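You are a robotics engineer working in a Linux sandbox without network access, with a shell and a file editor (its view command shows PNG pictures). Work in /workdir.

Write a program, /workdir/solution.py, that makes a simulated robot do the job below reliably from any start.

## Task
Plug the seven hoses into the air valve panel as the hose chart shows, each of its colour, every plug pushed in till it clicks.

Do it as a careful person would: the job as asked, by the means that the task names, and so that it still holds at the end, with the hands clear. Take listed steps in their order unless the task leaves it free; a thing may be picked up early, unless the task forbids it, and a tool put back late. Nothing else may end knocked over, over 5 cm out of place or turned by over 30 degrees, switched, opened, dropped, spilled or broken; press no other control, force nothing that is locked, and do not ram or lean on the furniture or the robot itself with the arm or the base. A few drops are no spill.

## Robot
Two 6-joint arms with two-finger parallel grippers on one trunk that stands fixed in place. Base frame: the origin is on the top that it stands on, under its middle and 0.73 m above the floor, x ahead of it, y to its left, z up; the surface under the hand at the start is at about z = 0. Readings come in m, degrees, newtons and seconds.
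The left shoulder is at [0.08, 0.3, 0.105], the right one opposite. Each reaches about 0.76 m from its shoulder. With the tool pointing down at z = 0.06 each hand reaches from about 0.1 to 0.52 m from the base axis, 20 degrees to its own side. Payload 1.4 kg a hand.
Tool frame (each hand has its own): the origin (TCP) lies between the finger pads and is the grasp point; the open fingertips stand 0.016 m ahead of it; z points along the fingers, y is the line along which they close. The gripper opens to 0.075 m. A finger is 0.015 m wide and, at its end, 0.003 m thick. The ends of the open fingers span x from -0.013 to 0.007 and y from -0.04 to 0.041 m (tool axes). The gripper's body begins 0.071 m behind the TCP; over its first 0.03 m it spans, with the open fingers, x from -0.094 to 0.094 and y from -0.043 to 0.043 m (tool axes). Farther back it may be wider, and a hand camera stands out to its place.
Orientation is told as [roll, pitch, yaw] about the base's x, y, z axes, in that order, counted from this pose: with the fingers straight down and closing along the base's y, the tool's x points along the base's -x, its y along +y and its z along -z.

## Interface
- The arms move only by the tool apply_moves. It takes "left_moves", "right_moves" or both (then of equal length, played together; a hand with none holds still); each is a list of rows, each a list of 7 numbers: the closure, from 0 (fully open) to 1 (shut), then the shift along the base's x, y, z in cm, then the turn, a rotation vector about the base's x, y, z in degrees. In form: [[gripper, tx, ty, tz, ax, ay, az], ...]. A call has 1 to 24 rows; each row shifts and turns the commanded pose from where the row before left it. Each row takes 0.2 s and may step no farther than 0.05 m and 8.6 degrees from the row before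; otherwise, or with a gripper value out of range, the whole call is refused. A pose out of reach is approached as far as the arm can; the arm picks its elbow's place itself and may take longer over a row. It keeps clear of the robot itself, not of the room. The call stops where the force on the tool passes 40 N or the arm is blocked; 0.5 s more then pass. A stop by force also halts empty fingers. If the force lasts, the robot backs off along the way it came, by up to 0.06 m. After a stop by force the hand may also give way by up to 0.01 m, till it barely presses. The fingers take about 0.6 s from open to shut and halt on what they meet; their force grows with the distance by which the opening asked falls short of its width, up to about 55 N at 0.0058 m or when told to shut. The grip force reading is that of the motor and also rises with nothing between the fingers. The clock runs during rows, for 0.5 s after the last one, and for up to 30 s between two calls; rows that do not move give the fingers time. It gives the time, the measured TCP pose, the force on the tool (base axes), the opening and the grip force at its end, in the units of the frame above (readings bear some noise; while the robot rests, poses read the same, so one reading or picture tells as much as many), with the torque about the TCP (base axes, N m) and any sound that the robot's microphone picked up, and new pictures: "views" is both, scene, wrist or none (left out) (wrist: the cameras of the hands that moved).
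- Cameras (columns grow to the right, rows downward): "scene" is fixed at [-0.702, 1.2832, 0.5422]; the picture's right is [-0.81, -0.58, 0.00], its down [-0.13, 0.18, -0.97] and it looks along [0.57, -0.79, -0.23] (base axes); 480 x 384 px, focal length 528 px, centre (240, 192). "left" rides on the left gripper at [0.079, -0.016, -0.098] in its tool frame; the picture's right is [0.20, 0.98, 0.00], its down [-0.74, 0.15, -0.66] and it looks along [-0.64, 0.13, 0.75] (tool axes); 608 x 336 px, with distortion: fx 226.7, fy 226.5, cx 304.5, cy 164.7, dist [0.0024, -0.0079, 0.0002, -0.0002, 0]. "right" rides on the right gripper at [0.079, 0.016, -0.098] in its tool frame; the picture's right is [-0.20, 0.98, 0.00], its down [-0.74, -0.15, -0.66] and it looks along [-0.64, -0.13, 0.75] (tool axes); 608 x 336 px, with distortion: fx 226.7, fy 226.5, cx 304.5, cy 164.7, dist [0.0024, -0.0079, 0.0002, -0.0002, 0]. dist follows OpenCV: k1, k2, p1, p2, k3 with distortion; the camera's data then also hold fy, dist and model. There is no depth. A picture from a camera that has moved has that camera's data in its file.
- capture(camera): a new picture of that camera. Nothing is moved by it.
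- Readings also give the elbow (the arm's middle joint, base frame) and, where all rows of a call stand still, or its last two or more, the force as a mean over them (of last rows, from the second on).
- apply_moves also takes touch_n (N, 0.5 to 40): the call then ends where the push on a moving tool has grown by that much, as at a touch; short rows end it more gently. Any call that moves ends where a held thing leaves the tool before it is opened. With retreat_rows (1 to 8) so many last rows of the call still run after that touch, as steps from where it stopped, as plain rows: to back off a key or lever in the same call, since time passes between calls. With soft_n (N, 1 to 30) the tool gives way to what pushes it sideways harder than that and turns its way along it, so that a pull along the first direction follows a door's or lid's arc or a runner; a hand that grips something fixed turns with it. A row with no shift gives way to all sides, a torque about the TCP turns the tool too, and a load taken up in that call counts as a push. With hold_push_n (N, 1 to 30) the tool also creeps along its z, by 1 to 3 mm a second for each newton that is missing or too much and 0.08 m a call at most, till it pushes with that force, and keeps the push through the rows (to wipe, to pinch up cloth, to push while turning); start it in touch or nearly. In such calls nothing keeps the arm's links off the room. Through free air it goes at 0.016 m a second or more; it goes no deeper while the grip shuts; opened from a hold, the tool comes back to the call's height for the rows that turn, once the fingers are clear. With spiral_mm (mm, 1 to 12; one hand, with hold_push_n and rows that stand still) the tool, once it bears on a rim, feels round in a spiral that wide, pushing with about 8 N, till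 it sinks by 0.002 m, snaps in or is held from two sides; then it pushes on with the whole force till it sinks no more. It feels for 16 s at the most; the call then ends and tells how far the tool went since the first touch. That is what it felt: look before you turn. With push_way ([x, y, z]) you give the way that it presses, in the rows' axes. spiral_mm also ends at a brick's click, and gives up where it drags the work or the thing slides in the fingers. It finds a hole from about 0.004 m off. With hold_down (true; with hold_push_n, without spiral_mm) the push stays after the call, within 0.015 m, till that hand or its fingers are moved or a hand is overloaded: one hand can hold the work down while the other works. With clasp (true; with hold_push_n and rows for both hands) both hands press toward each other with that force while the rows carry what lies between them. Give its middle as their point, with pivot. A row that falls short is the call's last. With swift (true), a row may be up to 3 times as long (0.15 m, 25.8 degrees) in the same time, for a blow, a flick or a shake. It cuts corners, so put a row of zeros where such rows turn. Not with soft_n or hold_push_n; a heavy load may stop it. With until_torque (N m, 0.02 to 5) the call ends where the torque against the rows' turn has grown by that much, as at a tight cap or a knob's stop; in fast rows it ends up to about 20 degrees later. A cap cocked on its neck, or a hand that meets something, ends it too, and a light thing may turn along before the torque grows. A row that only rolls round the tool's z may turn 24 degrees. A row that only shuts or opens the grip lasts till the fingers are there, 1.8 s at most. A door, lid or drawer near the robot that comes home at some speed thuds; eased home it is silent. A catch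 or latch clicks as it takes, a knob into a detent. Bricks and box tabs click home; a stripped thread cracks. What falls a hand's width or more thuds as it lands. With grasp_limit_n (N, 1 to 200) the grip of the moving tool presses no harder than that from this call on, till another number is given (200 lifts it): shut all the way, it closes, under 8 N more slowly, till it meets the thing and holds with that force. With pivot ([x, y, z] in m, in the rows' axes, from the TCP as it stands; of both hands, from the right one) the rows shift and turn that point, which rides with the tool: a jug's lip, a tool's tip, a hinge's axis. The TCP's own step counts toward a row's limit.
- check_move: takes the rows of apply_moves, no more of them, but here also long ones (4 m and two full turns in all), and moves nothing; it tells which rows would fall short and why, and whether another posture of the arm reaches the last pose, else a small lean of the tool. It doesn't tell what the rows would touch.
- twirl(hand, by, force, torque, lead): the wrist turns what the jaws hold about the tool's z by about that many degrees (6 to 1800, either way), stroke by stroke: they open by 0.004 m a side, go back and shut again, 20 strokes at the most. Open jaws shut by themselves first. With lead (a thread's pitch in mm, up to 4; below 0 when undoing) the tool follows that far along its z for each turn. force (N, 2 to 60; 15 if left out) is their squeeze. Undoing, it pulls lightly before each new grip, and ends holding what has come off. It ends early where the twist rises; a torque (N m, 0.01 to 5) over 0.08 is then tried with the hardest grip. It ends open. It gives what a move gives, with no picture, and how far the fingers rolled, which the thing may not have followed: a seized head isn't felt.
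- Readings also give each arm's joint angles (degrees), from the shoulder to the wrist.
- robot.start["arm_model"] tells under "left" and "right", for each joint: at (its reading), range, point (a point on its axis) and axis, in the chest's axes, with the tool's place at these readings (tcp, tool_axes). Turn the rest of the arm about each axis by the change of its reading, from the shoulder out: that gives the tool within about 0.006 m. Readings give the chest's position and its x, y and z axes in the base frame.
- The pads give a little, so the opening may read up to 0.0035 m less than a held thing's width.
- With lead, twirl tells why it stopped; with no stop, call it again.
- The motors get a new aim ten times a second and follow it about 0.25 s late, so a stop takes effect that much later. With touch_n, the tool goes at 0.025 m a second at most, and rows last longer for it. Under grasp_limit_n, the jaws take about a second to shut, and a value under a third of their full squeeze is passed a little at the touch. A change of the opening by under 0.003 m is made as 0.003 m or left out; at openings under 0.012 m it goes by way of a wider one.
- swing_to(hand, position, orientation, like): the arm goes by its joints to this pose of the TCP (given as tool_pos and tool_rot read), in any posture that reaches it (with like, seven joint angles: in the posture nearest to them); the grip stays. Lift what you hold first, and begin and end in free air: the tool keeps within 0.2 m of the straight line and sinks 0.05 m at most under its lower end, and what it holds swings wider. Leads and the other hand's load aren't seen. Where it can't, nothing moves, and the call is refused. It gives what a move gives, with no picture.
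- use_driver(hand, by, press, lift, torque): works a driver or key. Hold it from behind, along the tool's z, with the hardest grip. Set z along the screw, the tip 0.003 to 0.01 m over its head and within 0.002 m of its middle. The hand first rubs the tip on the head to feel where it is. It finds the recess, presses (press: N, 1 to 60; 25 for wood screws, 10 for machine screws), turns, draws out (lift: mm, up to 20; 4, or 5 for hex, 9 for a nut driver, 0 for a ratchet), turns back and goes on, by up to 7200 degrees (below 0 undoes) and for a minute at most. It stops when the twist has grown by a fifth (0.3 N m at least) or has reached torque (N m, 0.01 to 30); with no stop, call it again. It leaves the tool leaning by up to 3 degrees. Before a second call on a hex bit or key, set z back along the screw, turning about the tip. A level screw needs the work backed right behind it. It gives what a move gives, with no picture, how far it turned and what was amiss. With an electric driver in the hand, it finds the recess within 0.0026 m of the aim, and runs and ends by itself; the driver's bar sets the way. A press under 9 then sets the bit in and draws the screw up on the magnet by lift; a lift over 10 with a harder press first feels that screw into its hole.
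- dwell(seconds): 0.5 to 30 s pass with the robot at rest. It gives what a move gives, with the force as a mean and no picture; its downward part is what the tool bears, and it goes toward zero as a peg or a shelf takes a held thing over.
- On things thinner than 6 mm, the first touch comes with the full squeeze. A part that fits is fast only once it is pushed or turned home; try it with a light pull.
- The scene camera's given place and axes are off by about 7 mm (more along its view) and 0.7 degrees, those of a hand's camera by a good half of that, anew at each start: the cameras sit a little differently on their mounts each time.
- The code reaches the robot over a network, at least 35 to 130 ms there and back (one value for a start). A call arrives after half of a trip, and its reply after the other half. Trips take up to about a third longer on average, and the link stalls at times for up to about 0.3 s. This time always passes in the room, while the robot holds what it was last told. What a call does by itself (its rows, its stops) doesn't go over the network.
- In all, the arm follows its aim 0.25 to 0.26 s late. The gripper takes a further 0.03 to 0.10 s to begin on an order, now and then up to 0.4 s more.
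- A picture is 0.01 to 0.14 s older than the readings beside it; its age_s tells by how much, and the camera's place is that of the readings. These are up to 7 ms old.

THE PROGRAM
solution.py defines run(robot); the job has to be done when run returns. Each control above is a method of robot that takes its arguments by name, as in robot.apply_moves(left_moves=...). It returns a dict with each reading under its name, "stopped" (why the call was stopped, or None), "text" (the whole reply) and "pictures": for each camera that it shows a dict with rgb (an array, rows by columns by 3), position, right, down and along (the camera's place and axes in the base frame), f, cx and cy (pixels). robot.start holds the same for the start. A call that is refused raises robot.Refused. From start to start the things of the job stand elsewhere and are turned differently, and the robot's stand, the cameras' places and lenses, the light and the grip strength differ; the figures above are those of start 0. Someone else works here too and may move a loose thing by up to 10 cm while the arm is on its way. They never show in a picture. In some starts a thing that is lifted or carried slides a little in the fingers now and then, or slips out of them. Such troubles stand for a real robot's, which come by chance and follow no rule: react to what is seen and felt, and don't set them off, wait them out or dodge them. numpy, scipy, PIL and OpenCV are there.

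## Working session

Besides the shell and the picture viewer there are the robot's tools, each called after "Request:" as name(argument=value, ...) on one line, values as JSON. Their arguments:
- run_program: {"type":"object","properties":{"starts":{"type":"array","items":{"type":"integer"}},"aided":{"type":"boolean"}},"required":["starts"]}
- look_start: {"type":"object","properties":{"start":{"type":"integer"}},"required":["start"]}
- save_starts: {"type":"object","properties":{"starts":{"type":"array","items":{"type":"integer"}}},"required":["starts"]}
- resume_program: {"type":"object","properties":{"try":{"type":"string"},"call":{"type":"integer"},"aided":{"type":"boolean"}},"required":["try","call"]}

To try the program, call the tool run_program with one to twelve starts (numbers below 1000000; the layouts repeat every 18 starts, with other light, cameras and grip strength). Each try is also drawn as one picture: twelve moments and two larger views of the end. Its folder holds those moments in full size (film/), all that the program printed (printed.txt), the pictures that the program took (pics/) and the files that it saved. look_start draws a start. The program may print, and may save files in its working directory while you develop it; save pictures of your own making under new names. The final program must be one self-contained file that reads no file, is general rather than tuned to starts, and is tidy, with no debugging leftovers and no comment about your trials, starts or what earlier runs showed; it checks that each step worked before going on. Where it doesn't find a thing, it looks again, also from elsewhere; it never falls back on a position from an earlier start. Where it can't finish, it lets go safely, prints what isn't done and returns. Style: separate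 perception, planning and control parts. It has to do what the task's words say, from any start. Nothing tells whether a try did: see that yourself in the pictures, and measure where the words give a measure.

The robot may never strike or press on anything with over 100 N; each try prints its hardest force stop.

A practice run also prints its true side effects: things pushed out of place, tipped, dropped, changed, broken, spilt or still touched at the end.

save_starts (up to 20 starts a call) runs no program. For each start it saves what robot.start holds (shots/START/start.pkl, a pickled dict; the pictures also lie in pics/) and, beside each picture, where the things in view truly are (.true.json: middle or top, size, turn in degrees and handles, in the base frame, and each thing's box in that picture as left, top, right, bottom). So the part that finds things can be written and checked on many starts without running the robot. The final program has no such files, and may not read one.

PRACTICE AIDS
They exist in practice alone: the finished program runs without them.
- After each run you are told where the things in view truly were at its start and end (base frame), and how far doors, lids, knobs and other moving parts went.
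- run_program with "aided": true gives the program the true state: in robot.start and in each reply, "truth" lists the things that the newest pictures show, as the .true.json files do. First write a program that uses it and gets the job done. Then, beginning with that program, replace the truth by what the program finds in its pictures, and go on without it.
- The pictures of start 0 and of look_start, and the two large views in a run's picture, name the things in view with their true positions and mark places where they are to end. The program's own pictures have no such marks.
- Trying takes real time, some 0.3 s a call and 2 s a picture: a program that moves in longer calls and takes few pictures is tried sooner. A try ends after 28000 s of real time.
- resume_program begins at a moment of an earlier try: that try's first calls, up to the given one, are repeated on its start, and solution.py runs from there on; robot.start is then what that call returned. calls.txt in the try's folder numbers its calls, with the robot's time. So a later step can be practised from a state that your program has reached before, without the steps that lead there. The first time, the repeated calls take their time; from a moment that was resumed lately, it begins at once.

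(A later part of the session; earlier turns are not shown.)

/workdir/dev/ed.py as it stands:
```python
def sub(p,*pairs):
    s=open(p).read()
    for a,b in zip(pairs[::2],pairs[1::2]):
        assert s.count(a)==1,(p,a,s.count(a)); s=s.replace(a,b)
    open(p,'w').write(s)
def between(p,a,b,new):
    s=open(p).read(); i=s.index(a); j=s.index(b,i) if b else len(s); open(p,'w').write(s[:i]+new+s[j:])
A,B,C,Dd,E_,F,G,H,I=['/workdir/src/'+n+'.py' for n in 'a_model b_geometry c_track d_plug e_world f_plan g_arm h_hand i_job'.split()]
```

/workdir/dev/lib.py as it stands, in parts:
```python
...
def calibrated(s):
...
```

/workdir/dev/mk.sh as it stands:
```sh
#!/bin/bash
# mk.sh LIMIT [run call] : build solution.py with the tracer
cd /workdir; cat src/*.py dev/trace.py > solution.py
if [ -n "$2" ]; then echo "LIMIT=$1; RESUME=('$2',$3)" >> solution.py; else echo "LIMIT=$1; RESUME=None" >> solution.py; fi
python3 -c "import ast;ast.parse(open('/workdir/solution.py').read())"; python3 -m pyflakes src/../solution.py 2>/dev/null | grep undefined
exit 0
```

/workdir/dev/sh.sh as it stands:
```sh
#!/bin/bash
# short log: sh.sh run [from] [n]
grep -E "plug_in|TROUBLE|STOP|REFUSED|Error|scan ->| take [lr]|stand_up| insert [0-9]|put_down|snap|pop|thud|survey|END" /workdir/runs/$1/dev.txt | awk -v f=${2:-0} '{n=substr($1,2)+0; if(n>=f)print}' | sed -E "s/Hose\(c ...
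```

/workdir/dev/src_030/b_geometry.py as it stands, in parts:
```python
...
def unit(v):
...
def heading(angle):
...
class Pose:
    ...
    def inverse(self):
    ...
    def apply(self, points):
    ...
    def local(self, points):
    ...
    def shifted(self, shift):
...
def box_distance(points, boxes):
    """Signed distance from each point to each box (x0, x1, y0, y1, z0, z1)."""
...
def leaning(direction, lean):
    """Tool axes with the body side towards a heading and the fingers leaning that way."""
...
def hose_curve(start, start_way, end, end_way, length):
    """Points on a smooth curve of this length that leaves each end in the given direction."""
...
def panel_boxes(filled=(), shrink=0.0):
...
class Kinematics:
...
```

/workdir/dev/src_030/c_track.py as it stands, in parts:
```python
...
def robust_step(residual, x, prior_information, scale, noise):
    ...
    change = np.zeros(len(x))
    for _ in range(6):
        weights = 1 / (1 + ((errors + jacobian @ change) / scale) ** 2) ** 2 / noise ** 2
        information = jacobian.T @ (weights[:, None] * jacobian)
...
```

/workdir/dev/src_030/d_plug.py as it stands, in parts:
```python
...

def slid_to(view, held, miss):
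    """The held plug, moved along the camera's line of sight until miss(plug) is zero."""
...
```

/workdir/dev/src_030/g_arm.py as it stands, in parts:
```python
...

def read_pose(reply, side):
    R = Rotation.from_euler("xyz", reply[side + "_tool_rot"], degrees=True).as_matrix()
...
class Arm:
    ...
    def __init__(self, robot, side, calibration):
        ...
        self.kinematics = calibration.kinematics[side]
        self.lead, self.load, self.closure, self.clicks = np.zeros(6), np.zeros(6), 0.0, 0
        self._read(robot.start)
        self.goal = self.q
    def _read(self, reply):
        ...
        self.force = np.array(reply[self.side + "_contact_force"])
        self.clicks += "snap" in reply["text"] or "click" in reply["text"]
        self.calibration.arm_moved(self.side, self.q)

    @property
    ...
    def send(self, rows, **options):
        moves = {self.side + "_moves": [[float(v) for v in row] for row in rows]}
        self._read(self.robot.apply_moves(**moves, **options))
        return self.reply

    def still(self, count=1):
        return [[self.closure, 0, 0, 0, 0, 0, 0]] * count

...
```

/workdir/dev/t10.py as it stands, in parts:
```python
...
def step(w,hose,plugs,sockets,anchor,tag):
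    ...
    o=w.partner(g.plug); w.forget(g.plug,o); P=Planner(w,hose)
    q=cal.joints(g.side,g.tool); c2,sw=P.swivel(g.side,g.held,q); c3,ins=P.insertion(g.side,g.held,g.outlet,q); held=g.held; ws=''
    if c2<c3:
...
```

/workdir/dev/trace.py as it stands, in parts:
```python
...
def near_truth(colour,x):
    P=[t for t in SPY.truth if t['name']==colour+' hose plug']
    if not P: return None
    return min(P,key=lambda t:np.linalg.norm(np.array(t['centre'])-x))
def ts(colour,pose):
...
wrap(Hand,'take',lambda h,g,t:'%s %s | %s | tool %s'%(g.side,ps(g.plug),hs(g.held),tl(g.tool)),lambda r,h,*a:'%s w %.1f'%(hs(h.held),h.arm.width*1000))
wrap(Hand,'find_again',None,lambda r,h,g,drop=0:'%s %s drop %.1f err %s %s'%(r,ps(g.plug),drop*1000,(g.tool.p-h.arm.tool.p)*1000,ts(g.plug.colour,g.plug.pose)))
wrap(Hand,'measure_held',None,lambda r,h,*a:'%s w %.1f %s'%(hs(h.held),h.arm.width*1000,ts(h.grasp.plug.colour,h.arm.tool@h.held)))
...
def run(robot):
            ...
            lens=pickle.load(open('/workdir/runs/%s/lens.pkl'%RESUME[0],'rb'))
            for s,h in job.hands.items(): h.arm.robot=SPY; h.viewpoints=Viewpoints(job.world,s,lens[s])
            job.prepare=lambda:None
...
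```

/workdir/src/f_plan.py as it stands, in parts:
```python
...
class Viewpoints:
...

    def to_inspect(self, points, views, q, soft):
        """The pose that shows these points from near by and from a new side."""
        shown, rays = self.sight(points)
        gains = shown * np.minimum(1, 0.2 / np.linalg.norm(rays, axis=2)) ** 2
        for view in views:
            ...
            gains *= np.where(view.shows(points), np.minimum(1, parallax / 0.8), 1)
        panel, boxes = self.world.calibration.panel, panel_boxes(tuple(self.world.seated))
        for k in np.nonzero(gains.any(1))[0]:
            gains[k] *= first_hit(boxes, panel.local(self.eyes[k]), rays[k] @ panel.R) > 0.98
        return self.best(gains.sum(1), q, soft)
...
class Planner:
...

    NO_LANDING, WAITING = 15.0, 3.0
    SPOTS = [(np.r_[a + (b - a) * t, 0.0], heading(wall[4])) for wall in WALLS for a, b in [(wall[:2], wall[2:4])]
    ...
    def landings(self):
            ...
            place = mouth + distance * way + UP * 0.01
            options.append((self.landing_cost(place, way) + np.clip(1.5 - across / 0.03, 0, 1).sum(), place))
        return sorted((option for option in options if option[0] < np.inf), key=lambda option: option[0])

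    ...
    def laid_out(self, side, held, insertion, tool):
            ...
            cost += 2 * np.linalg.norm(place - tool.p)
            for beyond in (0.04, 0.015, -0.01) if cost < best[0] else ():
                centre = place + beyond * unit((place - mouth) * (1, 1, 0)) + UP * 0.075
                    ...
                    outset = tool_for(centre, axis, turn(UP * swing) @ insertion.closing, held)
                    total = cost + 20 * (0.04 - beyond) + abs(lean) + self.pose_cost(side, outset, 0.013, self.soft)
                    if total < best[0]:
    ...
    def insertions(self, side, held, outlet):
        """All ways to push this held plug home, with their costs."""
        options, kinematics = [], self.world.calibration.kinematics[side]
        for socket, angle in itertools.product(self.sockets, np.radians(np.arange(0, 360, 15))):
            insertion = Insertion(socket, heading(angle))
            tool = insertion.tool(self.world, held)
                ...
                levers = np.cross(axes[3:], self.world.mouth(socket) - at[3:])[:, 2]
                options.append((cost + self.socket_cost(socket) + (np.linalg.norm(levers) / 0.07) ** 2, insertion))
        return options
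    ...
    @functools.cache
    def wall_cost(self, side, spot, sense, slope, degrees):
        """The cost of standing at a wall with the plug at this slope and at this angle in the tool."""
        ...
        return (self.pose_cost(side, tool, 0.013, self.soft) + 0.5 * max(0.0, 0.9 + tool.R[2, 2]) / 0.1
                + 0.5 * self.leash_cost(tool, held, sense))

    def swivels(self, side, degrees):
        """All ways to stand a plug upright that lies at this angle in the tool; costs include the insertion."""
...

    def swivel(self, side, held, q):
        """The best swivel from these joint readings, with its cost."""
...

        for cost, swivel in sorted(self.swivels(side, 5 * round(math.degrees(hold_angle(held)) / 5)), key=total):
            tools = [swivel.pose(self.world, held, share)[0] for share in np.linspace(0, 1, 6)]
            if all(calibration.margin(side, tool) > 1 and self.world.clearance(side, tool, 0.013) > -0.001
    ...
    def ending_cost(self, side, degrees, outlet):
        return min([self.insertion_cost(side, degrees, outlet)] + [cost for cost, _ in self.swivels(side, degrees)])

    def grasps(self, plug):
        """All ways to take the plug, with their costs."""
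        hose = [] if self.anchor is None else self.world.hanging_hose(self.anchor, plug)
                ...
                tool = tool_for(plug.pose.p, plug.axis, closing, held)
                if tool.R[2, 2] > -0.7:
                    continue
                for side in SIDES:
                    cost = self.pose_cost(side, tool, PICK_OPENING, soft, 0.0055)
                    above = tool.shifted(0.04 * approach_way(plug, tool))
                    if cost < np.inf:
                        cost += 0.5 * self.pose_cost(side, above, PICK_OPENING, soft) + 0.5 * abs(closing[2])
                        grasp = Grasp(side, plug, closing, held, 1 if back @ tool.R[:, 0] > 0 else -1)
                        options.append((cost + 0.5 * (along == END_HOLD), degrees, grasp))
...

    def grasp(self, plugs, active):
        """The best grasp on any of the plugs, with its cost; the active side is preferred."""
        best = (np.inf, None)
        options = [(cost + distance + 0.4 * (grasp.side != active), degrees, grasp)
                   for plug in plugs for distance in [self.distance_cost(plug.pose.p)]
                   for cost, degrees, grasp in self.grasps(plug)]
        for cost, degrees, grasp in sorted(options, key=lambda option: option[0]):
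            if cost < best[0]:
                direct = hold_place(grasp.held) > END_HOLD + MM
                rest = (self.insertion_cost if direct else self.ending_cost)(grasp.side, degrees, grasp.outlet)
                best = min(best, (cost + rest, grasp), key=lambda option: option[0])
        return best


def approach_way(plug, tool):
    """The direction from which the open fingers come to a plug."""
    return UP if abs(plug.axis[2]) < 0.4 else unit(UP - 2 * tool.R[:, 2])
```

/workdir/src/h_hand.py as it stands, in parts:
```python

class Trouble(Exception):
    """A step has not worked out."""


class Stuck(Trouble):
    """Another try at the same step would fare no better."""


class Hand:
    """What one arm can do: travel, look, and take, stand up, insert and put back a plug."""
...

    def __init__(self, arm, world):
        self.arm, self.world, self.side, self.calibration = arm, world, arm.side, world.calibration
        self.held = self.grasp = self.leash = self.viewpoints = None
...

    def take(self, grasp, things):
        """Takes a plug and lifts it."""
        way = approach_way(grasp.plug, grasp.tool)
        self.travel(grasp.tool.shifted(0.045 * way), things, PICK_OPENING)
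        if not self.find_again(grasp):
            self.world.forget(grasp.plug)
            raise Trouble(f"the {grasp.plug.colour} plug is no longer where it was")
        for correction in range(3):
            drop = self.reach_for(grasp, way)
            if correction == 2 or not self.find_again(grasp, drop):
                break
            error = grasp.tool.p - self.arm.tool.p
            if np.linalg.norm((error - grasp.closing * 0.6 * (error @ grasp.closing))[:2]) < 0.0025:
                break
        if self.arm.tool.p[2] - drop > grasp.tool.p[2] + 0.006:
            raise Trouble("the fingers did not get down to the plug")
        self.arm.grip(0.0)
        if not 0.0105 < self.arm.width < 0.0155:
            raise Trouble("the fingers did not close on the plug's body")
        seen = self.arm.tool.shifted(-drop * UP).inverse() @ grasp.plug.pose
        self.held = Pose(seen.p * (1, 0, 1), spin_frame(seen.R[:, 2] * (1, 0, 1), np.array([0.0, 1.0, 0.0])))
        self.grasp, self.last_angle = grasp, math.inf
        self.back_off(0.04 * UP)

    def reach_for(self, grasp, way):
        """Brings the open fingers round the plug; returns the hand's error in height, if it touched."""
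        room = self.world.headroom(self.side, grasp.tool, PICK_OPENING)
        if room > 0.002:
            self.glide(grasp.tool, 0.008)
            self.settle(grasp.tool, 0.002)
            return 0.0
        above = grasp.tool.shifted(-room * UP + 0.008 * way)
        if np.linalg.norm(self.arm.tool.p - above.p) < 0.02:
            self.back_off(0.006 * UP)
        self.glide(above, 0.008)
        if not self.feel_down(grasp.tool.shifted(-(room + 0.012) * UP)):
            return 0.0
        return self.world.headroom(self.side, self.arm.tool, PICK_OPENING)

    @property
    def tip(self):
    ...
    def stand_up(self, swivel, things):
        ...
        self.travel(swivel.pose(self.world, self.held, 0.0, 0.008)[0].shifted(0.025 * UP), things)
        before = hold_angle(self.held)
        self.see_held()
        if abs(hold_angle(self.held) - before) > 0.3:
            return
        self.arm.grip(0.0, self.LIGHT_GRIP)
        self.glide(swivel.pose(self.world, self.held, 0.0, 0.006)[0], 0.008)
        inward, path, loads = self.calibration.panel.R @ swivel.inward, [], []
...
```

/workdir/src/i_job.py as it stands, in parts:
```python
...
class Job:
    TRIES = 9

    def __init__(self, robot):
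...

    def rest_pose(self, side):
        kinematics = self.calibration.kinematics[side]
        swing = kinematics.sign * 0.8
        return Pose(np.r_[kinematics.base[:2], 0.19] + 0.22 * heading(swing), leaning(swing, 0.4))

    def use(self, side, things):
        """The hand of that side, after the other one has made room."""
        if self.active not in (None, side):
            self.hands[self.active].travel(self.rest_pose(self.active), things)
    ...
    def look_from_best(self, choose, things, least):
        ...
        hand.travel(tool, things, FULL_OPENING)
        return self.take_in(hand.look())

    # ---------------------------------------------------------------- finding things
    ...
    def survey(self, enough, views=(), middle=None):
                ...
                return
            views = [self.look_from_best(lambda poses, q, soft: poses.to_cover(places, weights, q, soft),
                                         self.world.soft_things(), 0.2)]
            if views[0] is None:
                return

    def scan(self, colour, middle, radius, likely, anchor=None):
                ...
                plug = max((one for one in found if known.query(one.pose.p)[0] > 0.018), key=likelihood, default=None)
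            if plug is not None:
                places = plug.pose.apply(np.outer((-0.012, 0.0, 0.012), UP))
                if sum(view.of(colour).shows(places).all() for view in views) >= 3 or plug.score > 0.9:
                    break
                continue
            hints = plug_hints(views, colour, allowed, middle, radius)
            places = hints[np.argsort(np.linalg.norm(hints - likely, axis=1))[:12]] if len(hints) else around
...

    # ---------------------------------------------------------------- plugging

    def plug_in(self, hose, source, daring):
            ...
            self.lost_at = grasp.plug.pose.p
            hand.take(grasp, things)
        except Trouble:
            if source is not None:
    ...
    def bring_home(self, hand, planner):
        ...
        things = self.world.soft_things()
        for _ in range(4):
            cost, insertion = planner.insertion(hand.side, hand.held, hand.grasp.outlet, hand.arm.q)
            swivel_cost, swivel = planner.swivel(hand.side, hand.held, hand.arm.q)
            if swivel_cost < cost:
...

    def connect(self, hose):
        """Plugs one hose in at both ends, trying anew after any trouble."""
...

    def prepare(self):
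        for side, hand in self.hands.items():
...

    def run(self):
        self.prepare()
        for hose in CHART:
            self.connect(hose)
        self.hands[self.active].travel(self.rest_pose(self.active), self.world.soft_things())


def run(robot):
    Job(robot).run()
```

```bash
cd /workdir; cp -r src dev/src_031; python3 - <<'E'
exec(open('dev/ed.py').read())
# ---- planning
sub(E_,'''        if plug is not None:
            return [(hose_curve(start, UP, plug.rear, -plug.axis, length), 0.15)]
''','''        if plug is not None:
            curve = hose_curve(start, UP, plug.rear, -plug.axis, length)
            play = 0.018 * np.sin(np.linspace(0, math.pi, len(curve)))[:, None]
            aside = unit(np.cross(UP, plug.rear - start))
            return [(curve + play * way, 0.1) for way in (0 * UP, UP, UP / 2 + aside, UP / 2 - aside)]
''')
sub(F,'''            options.append((self.landing_cost(place, way) + np.clip(1.5 - across / 0.03, 0, 1).sum(), place))
''','''            arch = 30 * (self.length - TRAIL_SLACK - distance)
            options.append((self.landing_cost(place, way) + arch + np.clip(1.5 - across / 0.03, 0, 1).sum(), place))
''',
'''for beyond in (0.04, 0.015, -0.01) if cost < best[0] else ():''','''for beyond in (0.07, 0.04, 0.015, -0.01) if cost < best[0] else ():''',
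'''total = cost + 20 * (0.04 - beyond) + abs(lean)''','''total = cost + 15 * (0.07 - beyond) + abs(lean)''',
'''        options, kinematics = [], self.world.calibration.kinematics[side]
''','''        options, kinematics = [], self.world.calibration.kinematics[side]
        slant = 4 * max(0.0, abs(hold_angle(held) - math.radians(82)) - math.radians(12))
''',
'''options.append((cost + self.socket_cost(socket) + (np.linalg.norm(levers) / 0.07) ** 2, insertion))''',
'''cost += slant + (np.linalg.norm(levers) / 0.07) ** 2
                options.append((cost + self.socket_cost(socket), insertion))''',
'''def wall_cost(self, side, spot, sense, slope, degrees):''','''def wall_cost(self, side, spot, sense, slope, degrees, outlet):''',
'''+ 0.5 * self.leash_cost(tool, held, sense))''','''+ 0.5 * self.leash_cost(tool, held, outlet))''',
'''def swivel(self, side, held, q):''','''def swivel(self, side, held, outlet, q):''',
'''        for cost, swivel in sorted(self.swivels(side, 5 * round(math.degrees(hold_angle(held)) / 5)), key=total):
''','''        degrees = 5 * round(math.degrees(hold_angle(held)) / 5)
        for cost, swivel in sorted(self.swivels(side, degrees, outlet), key=total):
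''',
'''        return min([self.insertion_cost(side, degrees, outlet)] + [cost for cost, _ in self.swivels(side, degrees)])
''','''        direct = self.insertion_cost(side, degrees, outlet)
        return min([direct] + [cost for cost, _ in self.swivels(side, degrees, outlet)])
''',
'''                if tool.R[2, 2] > -0.7:
                    continue
''','''                if tool.R[2, 2] > -0.5:
                    continue
''',
'''                        cost += 0.5 * self.pose_cost(side, above, PICK_OPENING, soft) + 0.5 * abs(closing[2])
''','''                        cost += (0.5 * self.pose_cost(side, above, PICK_OPENING, soft) + 0.5 * abs(closing[2])
                                 + (1 + tool.R[2, 2]) * (3 if self.anchor is None else 7))
''')
between(F,'    def swivels(self, side, degrees):','    def swivel(self, side, held','''    def swivels(self, side, degrees, outlet):
        """All ways to stand a plug upright that lies at this angle in the tool; costs include the insertion."""
        options = []
        for end, spot, slope in itertools.product((60, 70, 80, 90), range(len(self.SPOTS)), (25, 40, 55, 70)):
            sense, cost = int(np.sign(degrees - end)), 1.0 + self.insertion_cost(side, end, outlet)
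            if abs(degrees - end) >= 15 and cost < np.inf and (slope < 70 or abs(degrees - end) < 45):
                cost += self.wall_cost(side, spot, sense, slope, degrees, outlet)
                if cost < np.inf:
                    cost += self.wall_cost(side, spot, sense, 90, end, outlet) + self.spot_cost(spot)
                    options.append((cost, Swivel(*self.SPOTS[spot], sense, math.radians(slope), math.radians(end))))
        return [option for option in options if option[0] < np.inf]

    @functools.cache
    def spot_cost(self, spot):
        return 0.6 * self.distance_cost(self.world.calibration.panel.apply(self.SPOTS[spot][0]))

''')
# ---- arm
sub(G,'''self.lead, self.load, self.closure, self.clicks = np.zeros(6), np.zeros(6), 0.0, 0
''','''self.lead, self.load, self.closure = np.zeros(6), np.zeros(6), 0.0
        self.clicks = self.pops = 0
''',
'''        self.clicks += "snap" in reply["text"] or "click" in reply["text"]
''','''        self.clicks += "snap" in reply["text"] or "click" in reply["text"]
        self.pops += "pop" in reply["text"]
''',
'''        self._read(self.robot.apply_moves(**moves, **options))
''','''        try:
            self._read(self.robot.apply_moves(**moves, **options))
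        except self.robot.Refused as refusal:
            raise Trouble(f"a move was refused: {refusal}") from refusal
''',
'''def read_pose(reply, side):''','''class Trouble(Exception):
    """A step has not worked out."""


class Stuck(Trouble):
    """Another try at the same step would fare no better."""


def read_pose(reply, side):''')
between(H,'class Trouble(Exception):','class Hand:','')
between(H,'    def take(self, grasp, things):','    def reach_for(','''    def take(self, grasp, things):
        """Takes a loose plug and lifts it."""
        way, planned = approach_way(grasp.plug, grasp.tool), grasp.plug.pose
        self.travel(grasp.tool.shifted(0.045 * way), things, PICK_OPENING)
        if not self.find_again(grasp):
            self.world.forget(grasp.plug)
            raise Trouble(f"the {grasp.plug.colour} plug is no longer where it was")
        for correction in range(4):
            if self.calibration.margin(self.side, grasp.tool) < 0 or grasp.plug.axis @ planned.R[:, 2] < 0.7:
                raise Trouble(f"the {grasp.plug.colour} plug has moved")
            drop = self.reach_for(grasp, way)
            if not self.find_again(grasp, drop):
                break
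            error = grasp.tool.p - self.arm.tool.p
            miss = np.linalg.norm((error - grasp.closing * 0.6 * (error @ grasp.closing))[:2])
            if miss < 0.0025 + 0.001 * correction:
                break
        else:
            raise Trouble(f"the {grasp.plug.colour} plug keeps moving away")
        if self.arm.tool.p[2] - drop > grasp.tool.p[2] + 0.006:
            raise Trouble("the fingers did not get down to the plug")
        self.close_on(grasp, drop)
        self.back_off(0.04 * UP)

    def close_on(self, grasp, drop=0.0):
        self.arm.grip(0.0)
        if not 0.0105 < self.arm.width < 0.0155:
            raise Trouble("the fingers did not close on the plug's body")
        seen = self.arm.tool.shifted(-drop * UP).inverse() @ grasp.plug.pose
        self.held = Pose(seen.p * (1, 0, 1), spin_frame(seen.R[:, 2] * (1, 0, 1), np.array([0.0, 1.0, 0.0])))
        self.grasp, self.last_angle = grasp, math.inf

    def unplug(self, grasp, socket, things):
        """Takes the plug that sits in a socket and draws it straight out."""
        self.travel(grasp.tool.shifted(0.04 * approach_way(grasp.plug, grasp.tool)), things, PICK_OPENING)
        for tolerance in (0.004, 0.0015):
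            self.look()
            grasp.plug.pose = self.world.seat(socket)
            self.glide(grasp.tool, 0.008)
            self.settle(grasp.tool, tolerance)
        self.close_on(grasp)
        pops, q = self.arm.pops, self.joints(self.arm.tool.shifted(0.003 * UP))
        for forces in self.PULLS:
            self.arm.follow([q] * len(forces), [self.arm.load_for(q, self.tip, UP * force) for force in forces],
                            touching=True)
            if self.tip[2] > COLLAR_TOP:
                self.arm.pops = pops
                self.back_off(max(0.005, COLLAR_TOP + 0.03 - self.tip[2]) * UP)
                return
        self.arm.follow([q], touching=True)
        raise Trouble(f"the plug did not come out of socket {socket}")

''')
sub(H,'''
    def __init__(self, arm, world):''','''    PULLS = ((4, 8, 12, 15), (18, 21), (24, 27))

    def __init__(self, arm, world):''',
'''        self.see_held()
        if min(self.calibration.margin(self.side, insertion.tool(self.world, self.held, height))
               for height in (0.006, -0.014)) < 1:
            return False
''','''        before = hold_angle(self.held)
        self.see_held()
        tools = [insertion.tool(self.world, self.held, height) for height in (0.006, -0.014)]
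        if abs(hold_angle(self.held) - before) > 0.2 or min(self.calibration.margin(self.side, t) for t in tools) < 1:
            return False
''')
# ---- job
between(I,'    def rest_pose(self, side):','    def use(self','''    def rest_pose(self, side):
        """A pose for this hand that leaves the panel to the other one and keeps off the hoses."""
        kinematics, soft = self.calibration.kinematics[side], SoftThings(self.world.soft_things())
        poses = [Pose(np.r_[kinematics.base[:2], 0.19] + 0.22 * heading(swing), leaning(swing, 0.4))
                 for swing in kinematics.sign * np.array([0.8, 1.1, 1.4])]
        return min(poses, key=lambda pose: soft.cost(side, pose, FULL_OPENING, 0.06))

''')
sub(I,'''    # ---------------------------------------------------------------- plugging
''','''    def inspect(self):
        """Looks at all seated plugs; those that are missing count as unplugged again."""
        world, unseen, views = self.world, list(self.world.seated), []
        while unseen and len(views) < 8:
            places = np.array([world.seat(socket).p for socket in unseen]) + BODY_HALF * UP
            view = self.look_from_best(lambda poses, q, soft: poses.to_inspect(places, views, q, soft, 0.3),
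                                       world.soft_things(), 0.0)
            if view is None:
                break
            views.append(view)
            for socket in list(unseen):
                shares = [plug_share(view, world.seated[socket].colour, world.seat(socket)) for view in views]
                if min(shares) < 0.3 and sum(share < 0.5 for share in shares) >= 2:
                    print(f"The plug in socket {socket} has come out.")
                    del world.seated[socket]
                if socket not in world.seated or (min(shares) > 0.5 and any(0.7 < share <= 1 for share in shares)):
                    unseen.remove(socket)

    # ---------------------------------------------------------------- plugging
''',
'''            hand.take(grasp, things)
''','''            if source is None:
                hand.take(grasp, things)
            else:
                hand.unplug(grasp, source, things)
''',
'''        for _ in range(4):
            cost, insertion = planner.insertion(''','''        for _ in range(6):
            cost, insertion = planner.insertion(''',
'''planner.swivel(hand.side, hand.held, hand.arm.q)''','''planner.swivel(hand.side, hand.held, hand.grasp.outlet, hand.arm.q)''')
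between(I,'    def connect(self, hose):','    def prepare(self):','''    def is_done(self, hose):
        return sorted(self.world.ends(hose)) == sorted(hose.sockets)

    def connect(self, hose):
        """Plugs one hose in at both ends, trying anew after any trouble."""
        world, failures, setbacks = self.world, 0, 0
        if any(world.seated.get(socket, hose) != hose for socket in hose.sockets):
            return
        while failures < self.TRIES and not self.is_done(hose):
            ends = world.ends(hose)
            source = next((n for n in ends if (n not in hose.sockets if len(ends) == 2 else setbacks > 2)), None)
            if ends and self.lost_at is None:
                self.lost_at = world.mouth(ends[0])
            try:
                if any(hand.arm.pops for hand in self.hands.values()):
                    for hand in self.hands.values():
                        hand.arm.pops = 0
                    self.inspect()
                else:
                    self.plug_in(hose, source, 0.4 * failures)
                    setbacks = 0
            except Trouble as trouble:
                failures += 1
                setbacks = (setbacks + (3 if isinstance(trouble, Stuck) else 1)) * bool(world.ends(hose))
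                print(f"Hose {hose.sockets[0]}-{hose.sockets[1]}: {trouble}; trying again.")
                self.let_go()
        self.lost_at = None

    def let_go(self):
        """Opens and lifts a hand that has been left down among the things."""
        if self.active is not None and self.hands[self.active].arm.tool.p[2] < 0.1:
            with contextlib.suppress(Trouble):
                self.hands[self.active].release()

''')
between(I,'    def run(self):',None,'''    def run(self):
        self.prepare()
        for _ in range(self.ROUNDS):
            for hose in CHART:
                self.connect(hose)
            with contextlib.suppress(Trouble):
                self.inspect()
            if all(map(self.is_done, CHART)):
                return

    def finish(self):
        """Takes the hands away and tells what is not done."""
        self.let_go()
        for side, hand in self.hands.items():
            for _ in range(2):
                with contextlib.suppress(Trouble):
                    hand.travel(self.rest_pose(side), self.world.soft_things())
                    break
        for hose in CHART:
            if not self.is_done(hose):
                print(f"Not done: the {hose.colour} hose from socket {hose.sockets[0]} to {hose.sockets[1]}.")
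        if all(map(self.is_done, CHART)):
            print("All seven hoses are plugged in.")


def run(robot):
    job = Job(robot)
    try:
        job.run()
    except Trouble as trouble:
        print(f"Stopped: {trouble}.")
    job.finish()
''')
sub(I,'    TRIES = 9\n','    TRIES, ROUNDS = 9, 3\n')
sub(F,'''def to_inspect(self, points, views, q, soft):
        """The pose that shows these points from near by and from a new side."""''','''def to_inspect(self, points, views, q, soft, near=0.2):
        """The pose that shows these points from near by and from a new side."""''',
'np.minimum(1, 0.2 / np.linalg.norm(rays, axis=2)) ** 2','np.minimum(1, near / np.linalg.norm(rays, axis=2)) ** 2',
'''panel_boxes(tuple(self.world.seated))
        for k in np.nonzero''','''panel_boxes(tuple(self.world.seated))
        boxes = boxes[box_distance(panel.local(points), boxes).min(0, initial=1.0) > 0]
        for k in np.nonzero''')
sub(Dd,'''def slid_to(view, held, miss):''','''def plug_share(view, colour, pose):
    """The share of a plug's outline at this pose that has its colour; infinite if the view cannot tell."""
    view = view.of(colour)
    if not view.shows(pose.apply(np.outer((-0.008, 0.0, 0.008), UP))).all():
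        return np.inf
    hits, misses = coverage(view, colour, pose)
    return hits / (hits + misses) if hits + misses > 80 else np.inf


def slid_to(view, held, miss):''')
E
grep -n "def take_in" -A16 src/i_job.py
```

```text
50:    def take_in(self, view):
51-        """Notes the chart in a view and drops the plugs that have gone; returns it without the panel."""
52-        world = self.world
53-        view = view.behind(self.calibration.panel, panel_boxes(tuple(world.seated)))
54-        for dot in find_chart_dots(view, self.calibration.panel):
55-            world.dot = dot if world.dot is None else (world.dot + dot) / 2
56-        for plug in list(world.plugs):
57-            around = plug.pose.p + grid((-0.01, 0, 0.01), (-0.01, 0, 0.01), [0.0])
58-            if (shows_well(view.of(plug.colour), around).all()
59-                    and fullness(view, plug.colour, around, 0.004).max() < 0.3):
60-                world.forget(plug)
61-        return view
62-
63-    def on_table(self, points):
64-        """Which points lie where a plug can lie on the table and be reached."""
65-        reach = np.linalg.norm(points[:, None, :2] - POSTS[1:, :2], axis=2).min(1)
66-        return (points[:, 0] > 0.0) & (reach < 0.68) & (self.world.gaps(points) > 0.003)
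```

```bash
cd /workdir; python3 - <<'E'
exec(open('dev/ed.py').read())
sub(I,'''        return self.take_in(hand.look())
''','''        return hand.look()
''',
'''            views = [self.look_from_best(lambda poses, q, soft: poses.to_cover(places, weights, q, soft),
                                         self.world.soft_things(), 0.2)]
            if views[0] is None:
                return
''','''            view = self.look_from_best(lambda poses, q, soft: poses.to_cover(places, weights, q, soft),
                                       self.world.soft_things(), 0.2)
            if view is None:
                return
            views = [self.take_in(view)]
''',
'''            views.append(view)
            if count > 1:''','''            views.append(self.take_in(view))
            if count > 1:''',
'''                if min(shares) < 0.3 and sum(share < 0.5 for share in shares) >= 2:
                    print(f"The plug in socket {socket} has come out.")
                    del world.seated[socket]
                if socket not in world.seated or (min(shares) > 0.5 and any(0.7 < share <= 1 for share in shares)):
                    unseen.remove(socket)
''','''                votes = sum((share > 0.7) - (share < 0.35) for share in shares if share is not None)
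                if votes < -1:
                    print(f"The plug in socket {socket} has come out.")
                    del world.seated[socket]
                if votes < -1 or votes > 0:
                    unseen.remove(socket)
''')
sub(Dd,'its colour; infinite if the view cannot tell','its colour, or None if the view cannot tell','''        return np.inf
    hits, misses''','''        return None
    hits, misses''','return hits / (hits + misses) if hits + misses > 80 else np.inf','return float(hits / (hits + misses)) if hits + misses > 80 else None')
sub('/workdir/dev/t10.py','P.swivel(g.side,g.held,q)','P.swivel(g.side,g.held,g.outlet,q)')
sub('/workdir/dev/trace.py','''wrap(Hand,'find_again',''','''wrap(Hand,'unplug',lambda h,g,n,t:'%s from %d | %s | tool %s'%(g.side,n,hs(g.held),tl(g.tool)),lambda r,h,*a:'%s w %.1f'%(hs(h.held),h.arm.width*1000))
wrap(Job,'inspect',lambda j:'',lambda r,j:sorted(j.world.seated))
wrap(G,'plug_share',None,lambda r,v,c,p:'%s %s %s'%(c,(p.p*1000).round(),r))
_hrun=Hand.run
def _hr(h,path,**o):
    try: _hrun(h,path,**o)
    except Trouble:
        log('HELD UP q',h.arm.q,'goal',path[-1],'from',path[0],len(path),repr(h.arm.reply['text'][:900])); raise
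Hand.run=_hr
wrap(Hand,'find_again',''',
'''            job.run()
''','''            job.run(); job.finish()
''',
'''            for s,h in job.hands.items(): h.arm.robot=SPY;''','''            for s,h in job.hands.items(): h.arm.__dict__.setdefault('pops',0); h.arm.robot=SPY;''')
sub('/workdir/dev/sh.sh','| take [lr]|','| take [lr]| unplug [lr]|inspect ->|HELD|')
E
time python3 dev/t10.py v 2 10 2>&1 | cut -c1-150
```

```text
== 2 [0.37 0.02 0.  ] 5 [0.24 0.09 0.05] 13 6
    1 r 7.3 l phi 170 | wall [ 20. 162.] 25>80 | ins 5 4.5 h -90 land [ 53. 294.] 10.5s
    2 r 3.9 l phi 170 | wall [ 80. 144.] 25>80 sl 126 135 | ins 12 0.0 h -90 sl 88 0.8s
    3 r 4.0 l phi 60  | ins 14 1.3 h -105 sl 157 1.1s
    1 r 4.8 l phi 0 | wall [ 80. 144.] 25>80 | ins 13 1.9 h 45 land [ 13. 268.] 1.6s
    2 r 4.0 l phi 10 | wall [ 80. 144.] 25>90 sl 139 144 | ins 11 0.4 h 75 sl 119 0.7s
    1 y 4.2 l phi 170 | wall [ -3. 162.] 25>80 | ins 5 1.5 h -120 land [-48. 352.] 3.0s
    2 y 4.5 l phi 170 | wall [-105.   12.] 25>80 sl 73 80 | ins 10 0.0 h -30 sl 92 0.7s
    1 y 6.0 r phi 170 | wall [  20. -162.] 25>80 | ins 7 3.1 h 75 land [  68. -352.] 2.3s
    2 y 6.2 r phi 160 | wall [-105.  -36.] 25>70 sl 79 89 | ins 8 1.9 h 0 sl 76 0.8s
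    1 b 6.1 l phi 170 | wall [-74. 162.] 25>80 | ins 2 2.7 h -105 land [-170.   89.] 3.4s
    2 b 4.7 r phi 170 | wall [-105.  -60.] 25>90 sl 80 97 | ins 9 1.2 h -210 sl 86 1.1s
    1 b 5.6 r phi 160 | wall [ -50. -162.] 25>80 | ins 1 1.6 h -255 land [-171.  -46.] 3.6s
    2 b 3.6 l phi 170 | wall [-105.  108.] 25>80 sl 78 89 | ins 4 0.2 h 60 sl 102 1.0s
    1 b 5.5 r phi 170 | wall [ -74. -162.] 25>90 | ins 6 2.9 h -240 land [ -98. -243.] 3.7s
    2 b 4.3 r phi 10 | wall [  20. -162.] 25>90 sl 82 89 | ins 3 0.5 h -60 sl 101 1.1s
== 10 [ 0.36 -0.28  0.  ] 4 [0.19 0.04 0.05] 13 6
    1 r 8.0 r phi 0 | wall [ 94. 144.] 25>80 | ins 3 4.5 h 60 land [-199.   74.] 9.5s
    2 r 3.6 r phi 170 | wall [-105.   12.] 25>80 sl 123 135 | ins 12 0.0 h 0 sl 138 1.5s
    3 r 3.9 r phi 100  | ins 14 1.6 h -90 sl 143 1.0s
    1 Hose(colour='red', sockets=(11, 13)) NONE [array([ 0.59, -0.06,  0.01])]
    1 y 4.1 r phi 0 | wall [ 20. 162.] 25>80 | ins 5 1.4 h 60 land [-103.  329.] 2.3s
    2 y 4.4 r phi 160 | wall [-105.   12.] 40>80 sl 79 80 | ins 10 0.0 h -30 sl 92 1.0s
    1 y 5.5 r phi 0 | wall [  20. -162.] 25>80 | ins 7 2.6 h -45 land [  11. -360.] 1.8s
    2 y 5.7 r phi 160 | wall [-105.  -36.] 25>80 sl 79 92 | ins 8 1.2 h 75 sl 104 0.9s
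    1 b 6.9 r phi 0 | wall [-97. 162.] 25>80 | ins 2 3.4 h 60 land [-171.   88.] 2.8s
    2 b 5.2 r phi 170 | wall [-105.  -60.] 25>80 sl 80 92 | ins 9 1.9 h 90 sl 116 1.7s
    1 b 5.1 r phi 0 | wall [-27. 162.] 25>80 | ins 4 1.6 h 60 land [-98. 243.] 3.7s
    2 b 3.4 r phi 10 | wall [-97. 162.] 25>80 sl 79 92 | ins 1 0.0 h 90 sl 98 1.4s
    1 b 5.3 r phi 0 | wall [ -74. -162.] 25>80 | ins 6 1.9 h -60 land [ -97. -243.] 3.4s
    2 b 3.7 r phi 10 | wall [ -97. -162.] 25>90 sl 79 86 | ins 3 0.4 h -75 sl 101 1.3s
real	1m10.103s
user	1m9.521s
sys	0m0.336s
```

```bash
cd /workdir; cat > dev/t19.py <<'E'
exec(open('dev/lib.py').read())
PL=pickle.load(open('dev/plugs.pkl','rb'))
s=10
st,cal,W,T=calibrated(s); w=World(cal)
dots=[d for v in W for d in find_chart_dots(v,cal.panel)]
w.dot=np.median(dots,0)
print(cal.panel.p,w.dot)
for c,p,R in PL[s]: print(c,p,R[:,2])
for t in T:
    if 'red' in t['name'] or 'chart' in t['name']: print({k:t[k] for k in t if k!='box'})
w.plugs=[Plug(c,Pose(p,R)) for c,p,R in PL[s]]
plug=[p for p in w.loose('red') if p.pose.p[0]>0.57][0]
out=[]
for degrees, spin in itertools.product(range(-60, 241, 10), np.radians(np.arange(0, 360, 10))):
    closing = plug.pose.R @ heading(spin); held=holding(math.radians(degrees),END_HOLD); tool=tool_for(plug.pose.p, plug.axis, closing, held)
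    if tool.R[2,2]>-0.2: continue
    for side in SIDES:
        m=cal.margin(side,tool)
        if m>0: out.append((side,degrees,round(math.degrees(spin)),round(math.degrees(math.acos(-tool.R[2,2]))),round(m),round(1000*w.clearance(side,tool,PICK_OPENING),1)))
for o in sorted(out,key=lambda o:-o[-1])[:25]: print(o)
ims=[v for v in W if v.shows(plug.pose.p[None])[0]]
cv2.imwrite('v/a.png',np.vstack([v.rgb[::-1,::-1,::-1] for v in ims[:2]]))
E
python3 dev/t19.py
```

```text
[ 0.36 -0.28  0.  ] [0.19 0.04 0.05]
blue [ 0.18 -0.11  0.01] [ 0.49 -0.87  0.  ]
blue [ 0.18 -0.52  0.01] [-0.52  0.85 -0.  ]
blue [ 0.22 -0.5   0.01] [-0.52  0.85  0.  ]
blue [ 0.14 -0.13  0.01] [ 0.49 -0.87 -0.  ]
blue [ 0.26 -0.52  0.01] [0.17 0.99 0.  ]
yellow [ 0.3  -0.03  0.01] [ 0.02 -1.    0.01]
yellow [ 0.34 -0.51  0.01] [-0.08  1.   -0.  ]
blue [ 0.31 -0.54  0.01] [0.21 0.98 0.  ]
yellow [ 0.39 -0.51  0.01] [-0.08  1.    0.  ]
yellow [ 0.35 -0.03  0.01] [ 0.04 -1.   -0.  ]
red [ 0.4  -0.    0.01] [-0.29 -0.96 -0.  ]
red [ 0.44 -0.01  0.01] [-0.28 -0.96  0.  ]
red [ 0.59 -0.06  0.01] [-0.26 -0.96  0.01]
{'name': 'red air hose', 'centre': [0.441, 0.079, 0.003], 'corners': [[0.445, 0.007, 0.006], [0.469, 0.126, 0.002], [0.44, 0.134, 0.002], [0.401, 0.019, 0.006]], 'top_z': 0.007}
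{'name': 'red hose plug', 'centre': [0.396, -0.001, 0.006], 'size': [0.013, 0.013, 0.046], 'yaw': 140.0, 'tilt': 90, 'foot_top_z': [0.0, 0.013]}
{'name': 'red hose plug', 'centre': [0.439, -0.013, 0.006], 'size': [0.013, 0.013, 0.046], 'yaw': 143.0, 'tilt': 90, 'foot_top_z': [0.0, 0.013]}
('right', -20, 90, 23, 6, np.float64(-4.9))
('right', -30, 90, 32, 29, np.float64(-5.6))
('right', -10, 100, 25, 10, np.float64(-6.8))
('right', -20, 100, 30, 32, np.float64(-7.6))
('right', -30, 100, 37, 46, np.float64(-8.3))
('left', 0, 110, 33, 16, np.float64(-8.3))
('right', 0, 110, 33, 6, np.float64(-8.3))
('left', -10, 110, 34, 6, np.float64(-9.2))
('right', -10, 110, 34, 33, np.float64(-9.2))
('left', 170, 290, 34, 3, np.float64(-9.3))
('left', 10, 110, 34, 19, np.float64(-9.5))
('right', -20, 110, 38, 48, np.float64(-10.0))
('left', 160, 290, 38, 20, np.float64(-10.1))
('left', 0, 120, 43, 17, np.float64(-10.4))
('right', 0, 120, 43, 29, np.float64(-10.4))
('left', 180, 300, 43, 23, np.float64(-10.4))
('left', 20, 110, 38, 21, np.float64(-10.5))
('right', -30, 110, 43, 59, np.float64(-10.6))
('left', 150, 290, 44, 27, np.float64(-10.7))
('right', -40, 110, 50, 60, np.float64(-11.0))
('left', -10, 120, 44, 14, np.float64(-11.1))
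('right', -10, 120, 44, 47, np.float64(-11.1))
('left', 140, 290, 50, 30, np.float64(-11.1))
('left', 170, 300, 44, 35, np.float64(-11.2))
('right', 210, 290, 43, 1, np.float64(-11.3))
```

Request:
look_start(start=10)

```text
time_s: 0.0
left_tool_pos: [0.3977, 0.294, 0.1175]
left_tool_rot: [-0.6, 0.1, 0.2]
left_contact_force: [-0.7, -0.1, 0.5]
left_moment: [-0.01, -0.01, -0.02]
left_grip_width: 0.075
left_grasp_force: 0.1
left_joint angles: [0.6, 24.7, 0.0, 76.2, 79.2, 89.4, 0.8]
left_elbow: [0.1902, 0.2988, 0.3449]
right_tool_pos: [0.3974, -0.295, 0.1246]
right_tool_rot: [0.6, 0.8, -0.3]
right_contact_force: [0.3, -0.5, -0.6]
right_moment: [-0.01, -0.02, -0.02]
right_grip_width: 0.075
right_grasp_force: 0.0
right_joint angles: [0.5, 25.4, 0.0, 73.6, 81.7, 89.4, 0.7]
right_elbow: [0.1929, -0.2989, 0.3429]
chest position: [0.0001, -0.0001, 0.1051]
chest axes: [[1.0, 0.0, 0.0], [0.0, 1.0, 0.0], [0.0, 0.0, 1.0]]
pictures: runs/032_start10/pics/000_scene.png, runs/032_start10/pics/000_right.png, runs/032_start10/pics/000_left.png
```

```bash
cd /workdir; python3 v/show.py v/b.png 1 1.6 runs/032_start10/pics/000_right.png runs/032_start10/pics/000_left.png; grep -n "def is_done" src/i_job.py
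```

```text
249:    def is_done(self, hose):
```

View /workdir/v/a.png

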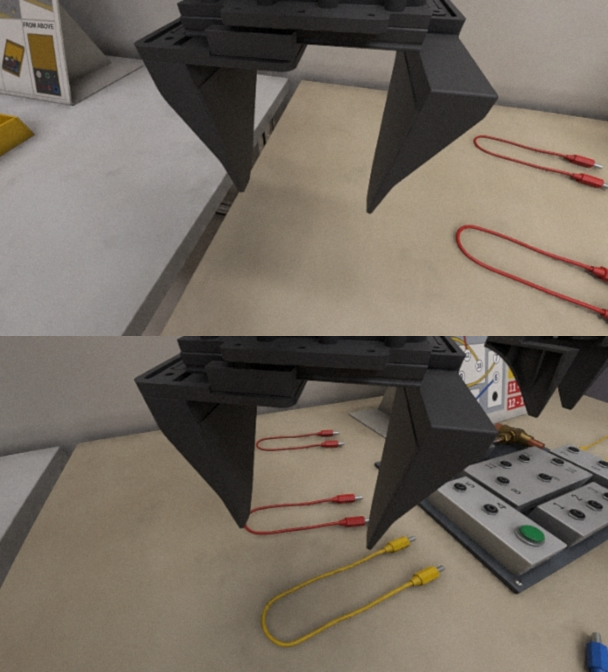

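```bash
cd /workdir; python3 - <<'E'
exec(open('dev/ed.py').read())
sub(F,'''    def grasps(self, plug):
        """All ways to take the plug, with their costs."""''','''    def grasps(self, plug, squeeze):
        """All ways to take the plug, with their costs."""''',
'PICK_OPENING, soft, 0.0055)','PICK_OPENING, soft, squeeze)',
'NO_LANDING, WAITING = 15.0, 3.0','NO_LANDING, WAITING, FETCHING = 15.0, 3.0, 30.0')
between(F,'    def grasp(self, plugs, active):','def approach_way','''    def grasp(self, plugs, active):
        """The best grasp on any of the plugs, with its cost; the active side is preferred.

        At worst it only serves to fetch the plug and to lay it down where it is easier to take.
        """
        best = (np.inf, None)
        for squeeze in (0.0055, 0.009):
            options = [(cost + distance + 0.4 * (grasp.side != active), degrees, grasp)
                       for plug in plugs for distance in [self.distance_cost(plug.pose.p)]
                       for cost, degrees, grasp in self.grasps(plug, squeeze)]
            for cost, degrees, grasp in sorted(options, key=lambda option: option[0]):
                if cost < best[0]:
                    direct = hold_place(grasp.held) > END_HOLD + MM
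                    rest = (self.insertion_cost if direct else self.ending_cost)(grasp.side, degrees, grasp.outlet)
                    best = min(best, (cost + min(rest, self.FETCHING), grasp), key=lambda option: option[0])
            if best[1] is not None:
                break
        return best


''')
E
cat >> dev/t19.py <<'E'
w.seated={12:CHART[0],14:CHART[0]}
P=Planner(w,CHART[1]); c,g=P.grasp([plug],None); print(c,g and (g.side,math.degrees(hold_angle(g.held)),g.tool.p,g.tool.R[:,2]))
print(P.lay_down(g.side,g.held,g.outlet,g.tool))
for v in W:
    for p in find_lying_plugs(v,'red',lambda x:x[:,0]>0.5): print(p.pose.p,p.axis,p.score)
E
python3 dev/t19.py | tail -8; dev/mk.sh 99
```

```text
('right', 210, 290, 43, 1, np.float64(-11.3))
33.02818106925316 ('right', -20.000000000000004, array([ 0.59, -0.05,  0.02]), array([ 0.44,  0.23, -0.87]))
Pose(p=array([ 0.4 , -0.05,  0.07]), R=array([[-0., -1.,  0.],
       [-1.,  0.,  0.],
       [ 0.,  0., -1.]]))
[ 0.59 -0.07  0.01] [-0.3  -0.95  0.  ] 0.7078117822264477
[ 0.59 -0.06  0.01] [-0.26 -0.97  0.  ] 0.954647569214528
[ 0.58 -0.57  0.01] [0.1  0.99 0.  ] 0.5671937630792695
```

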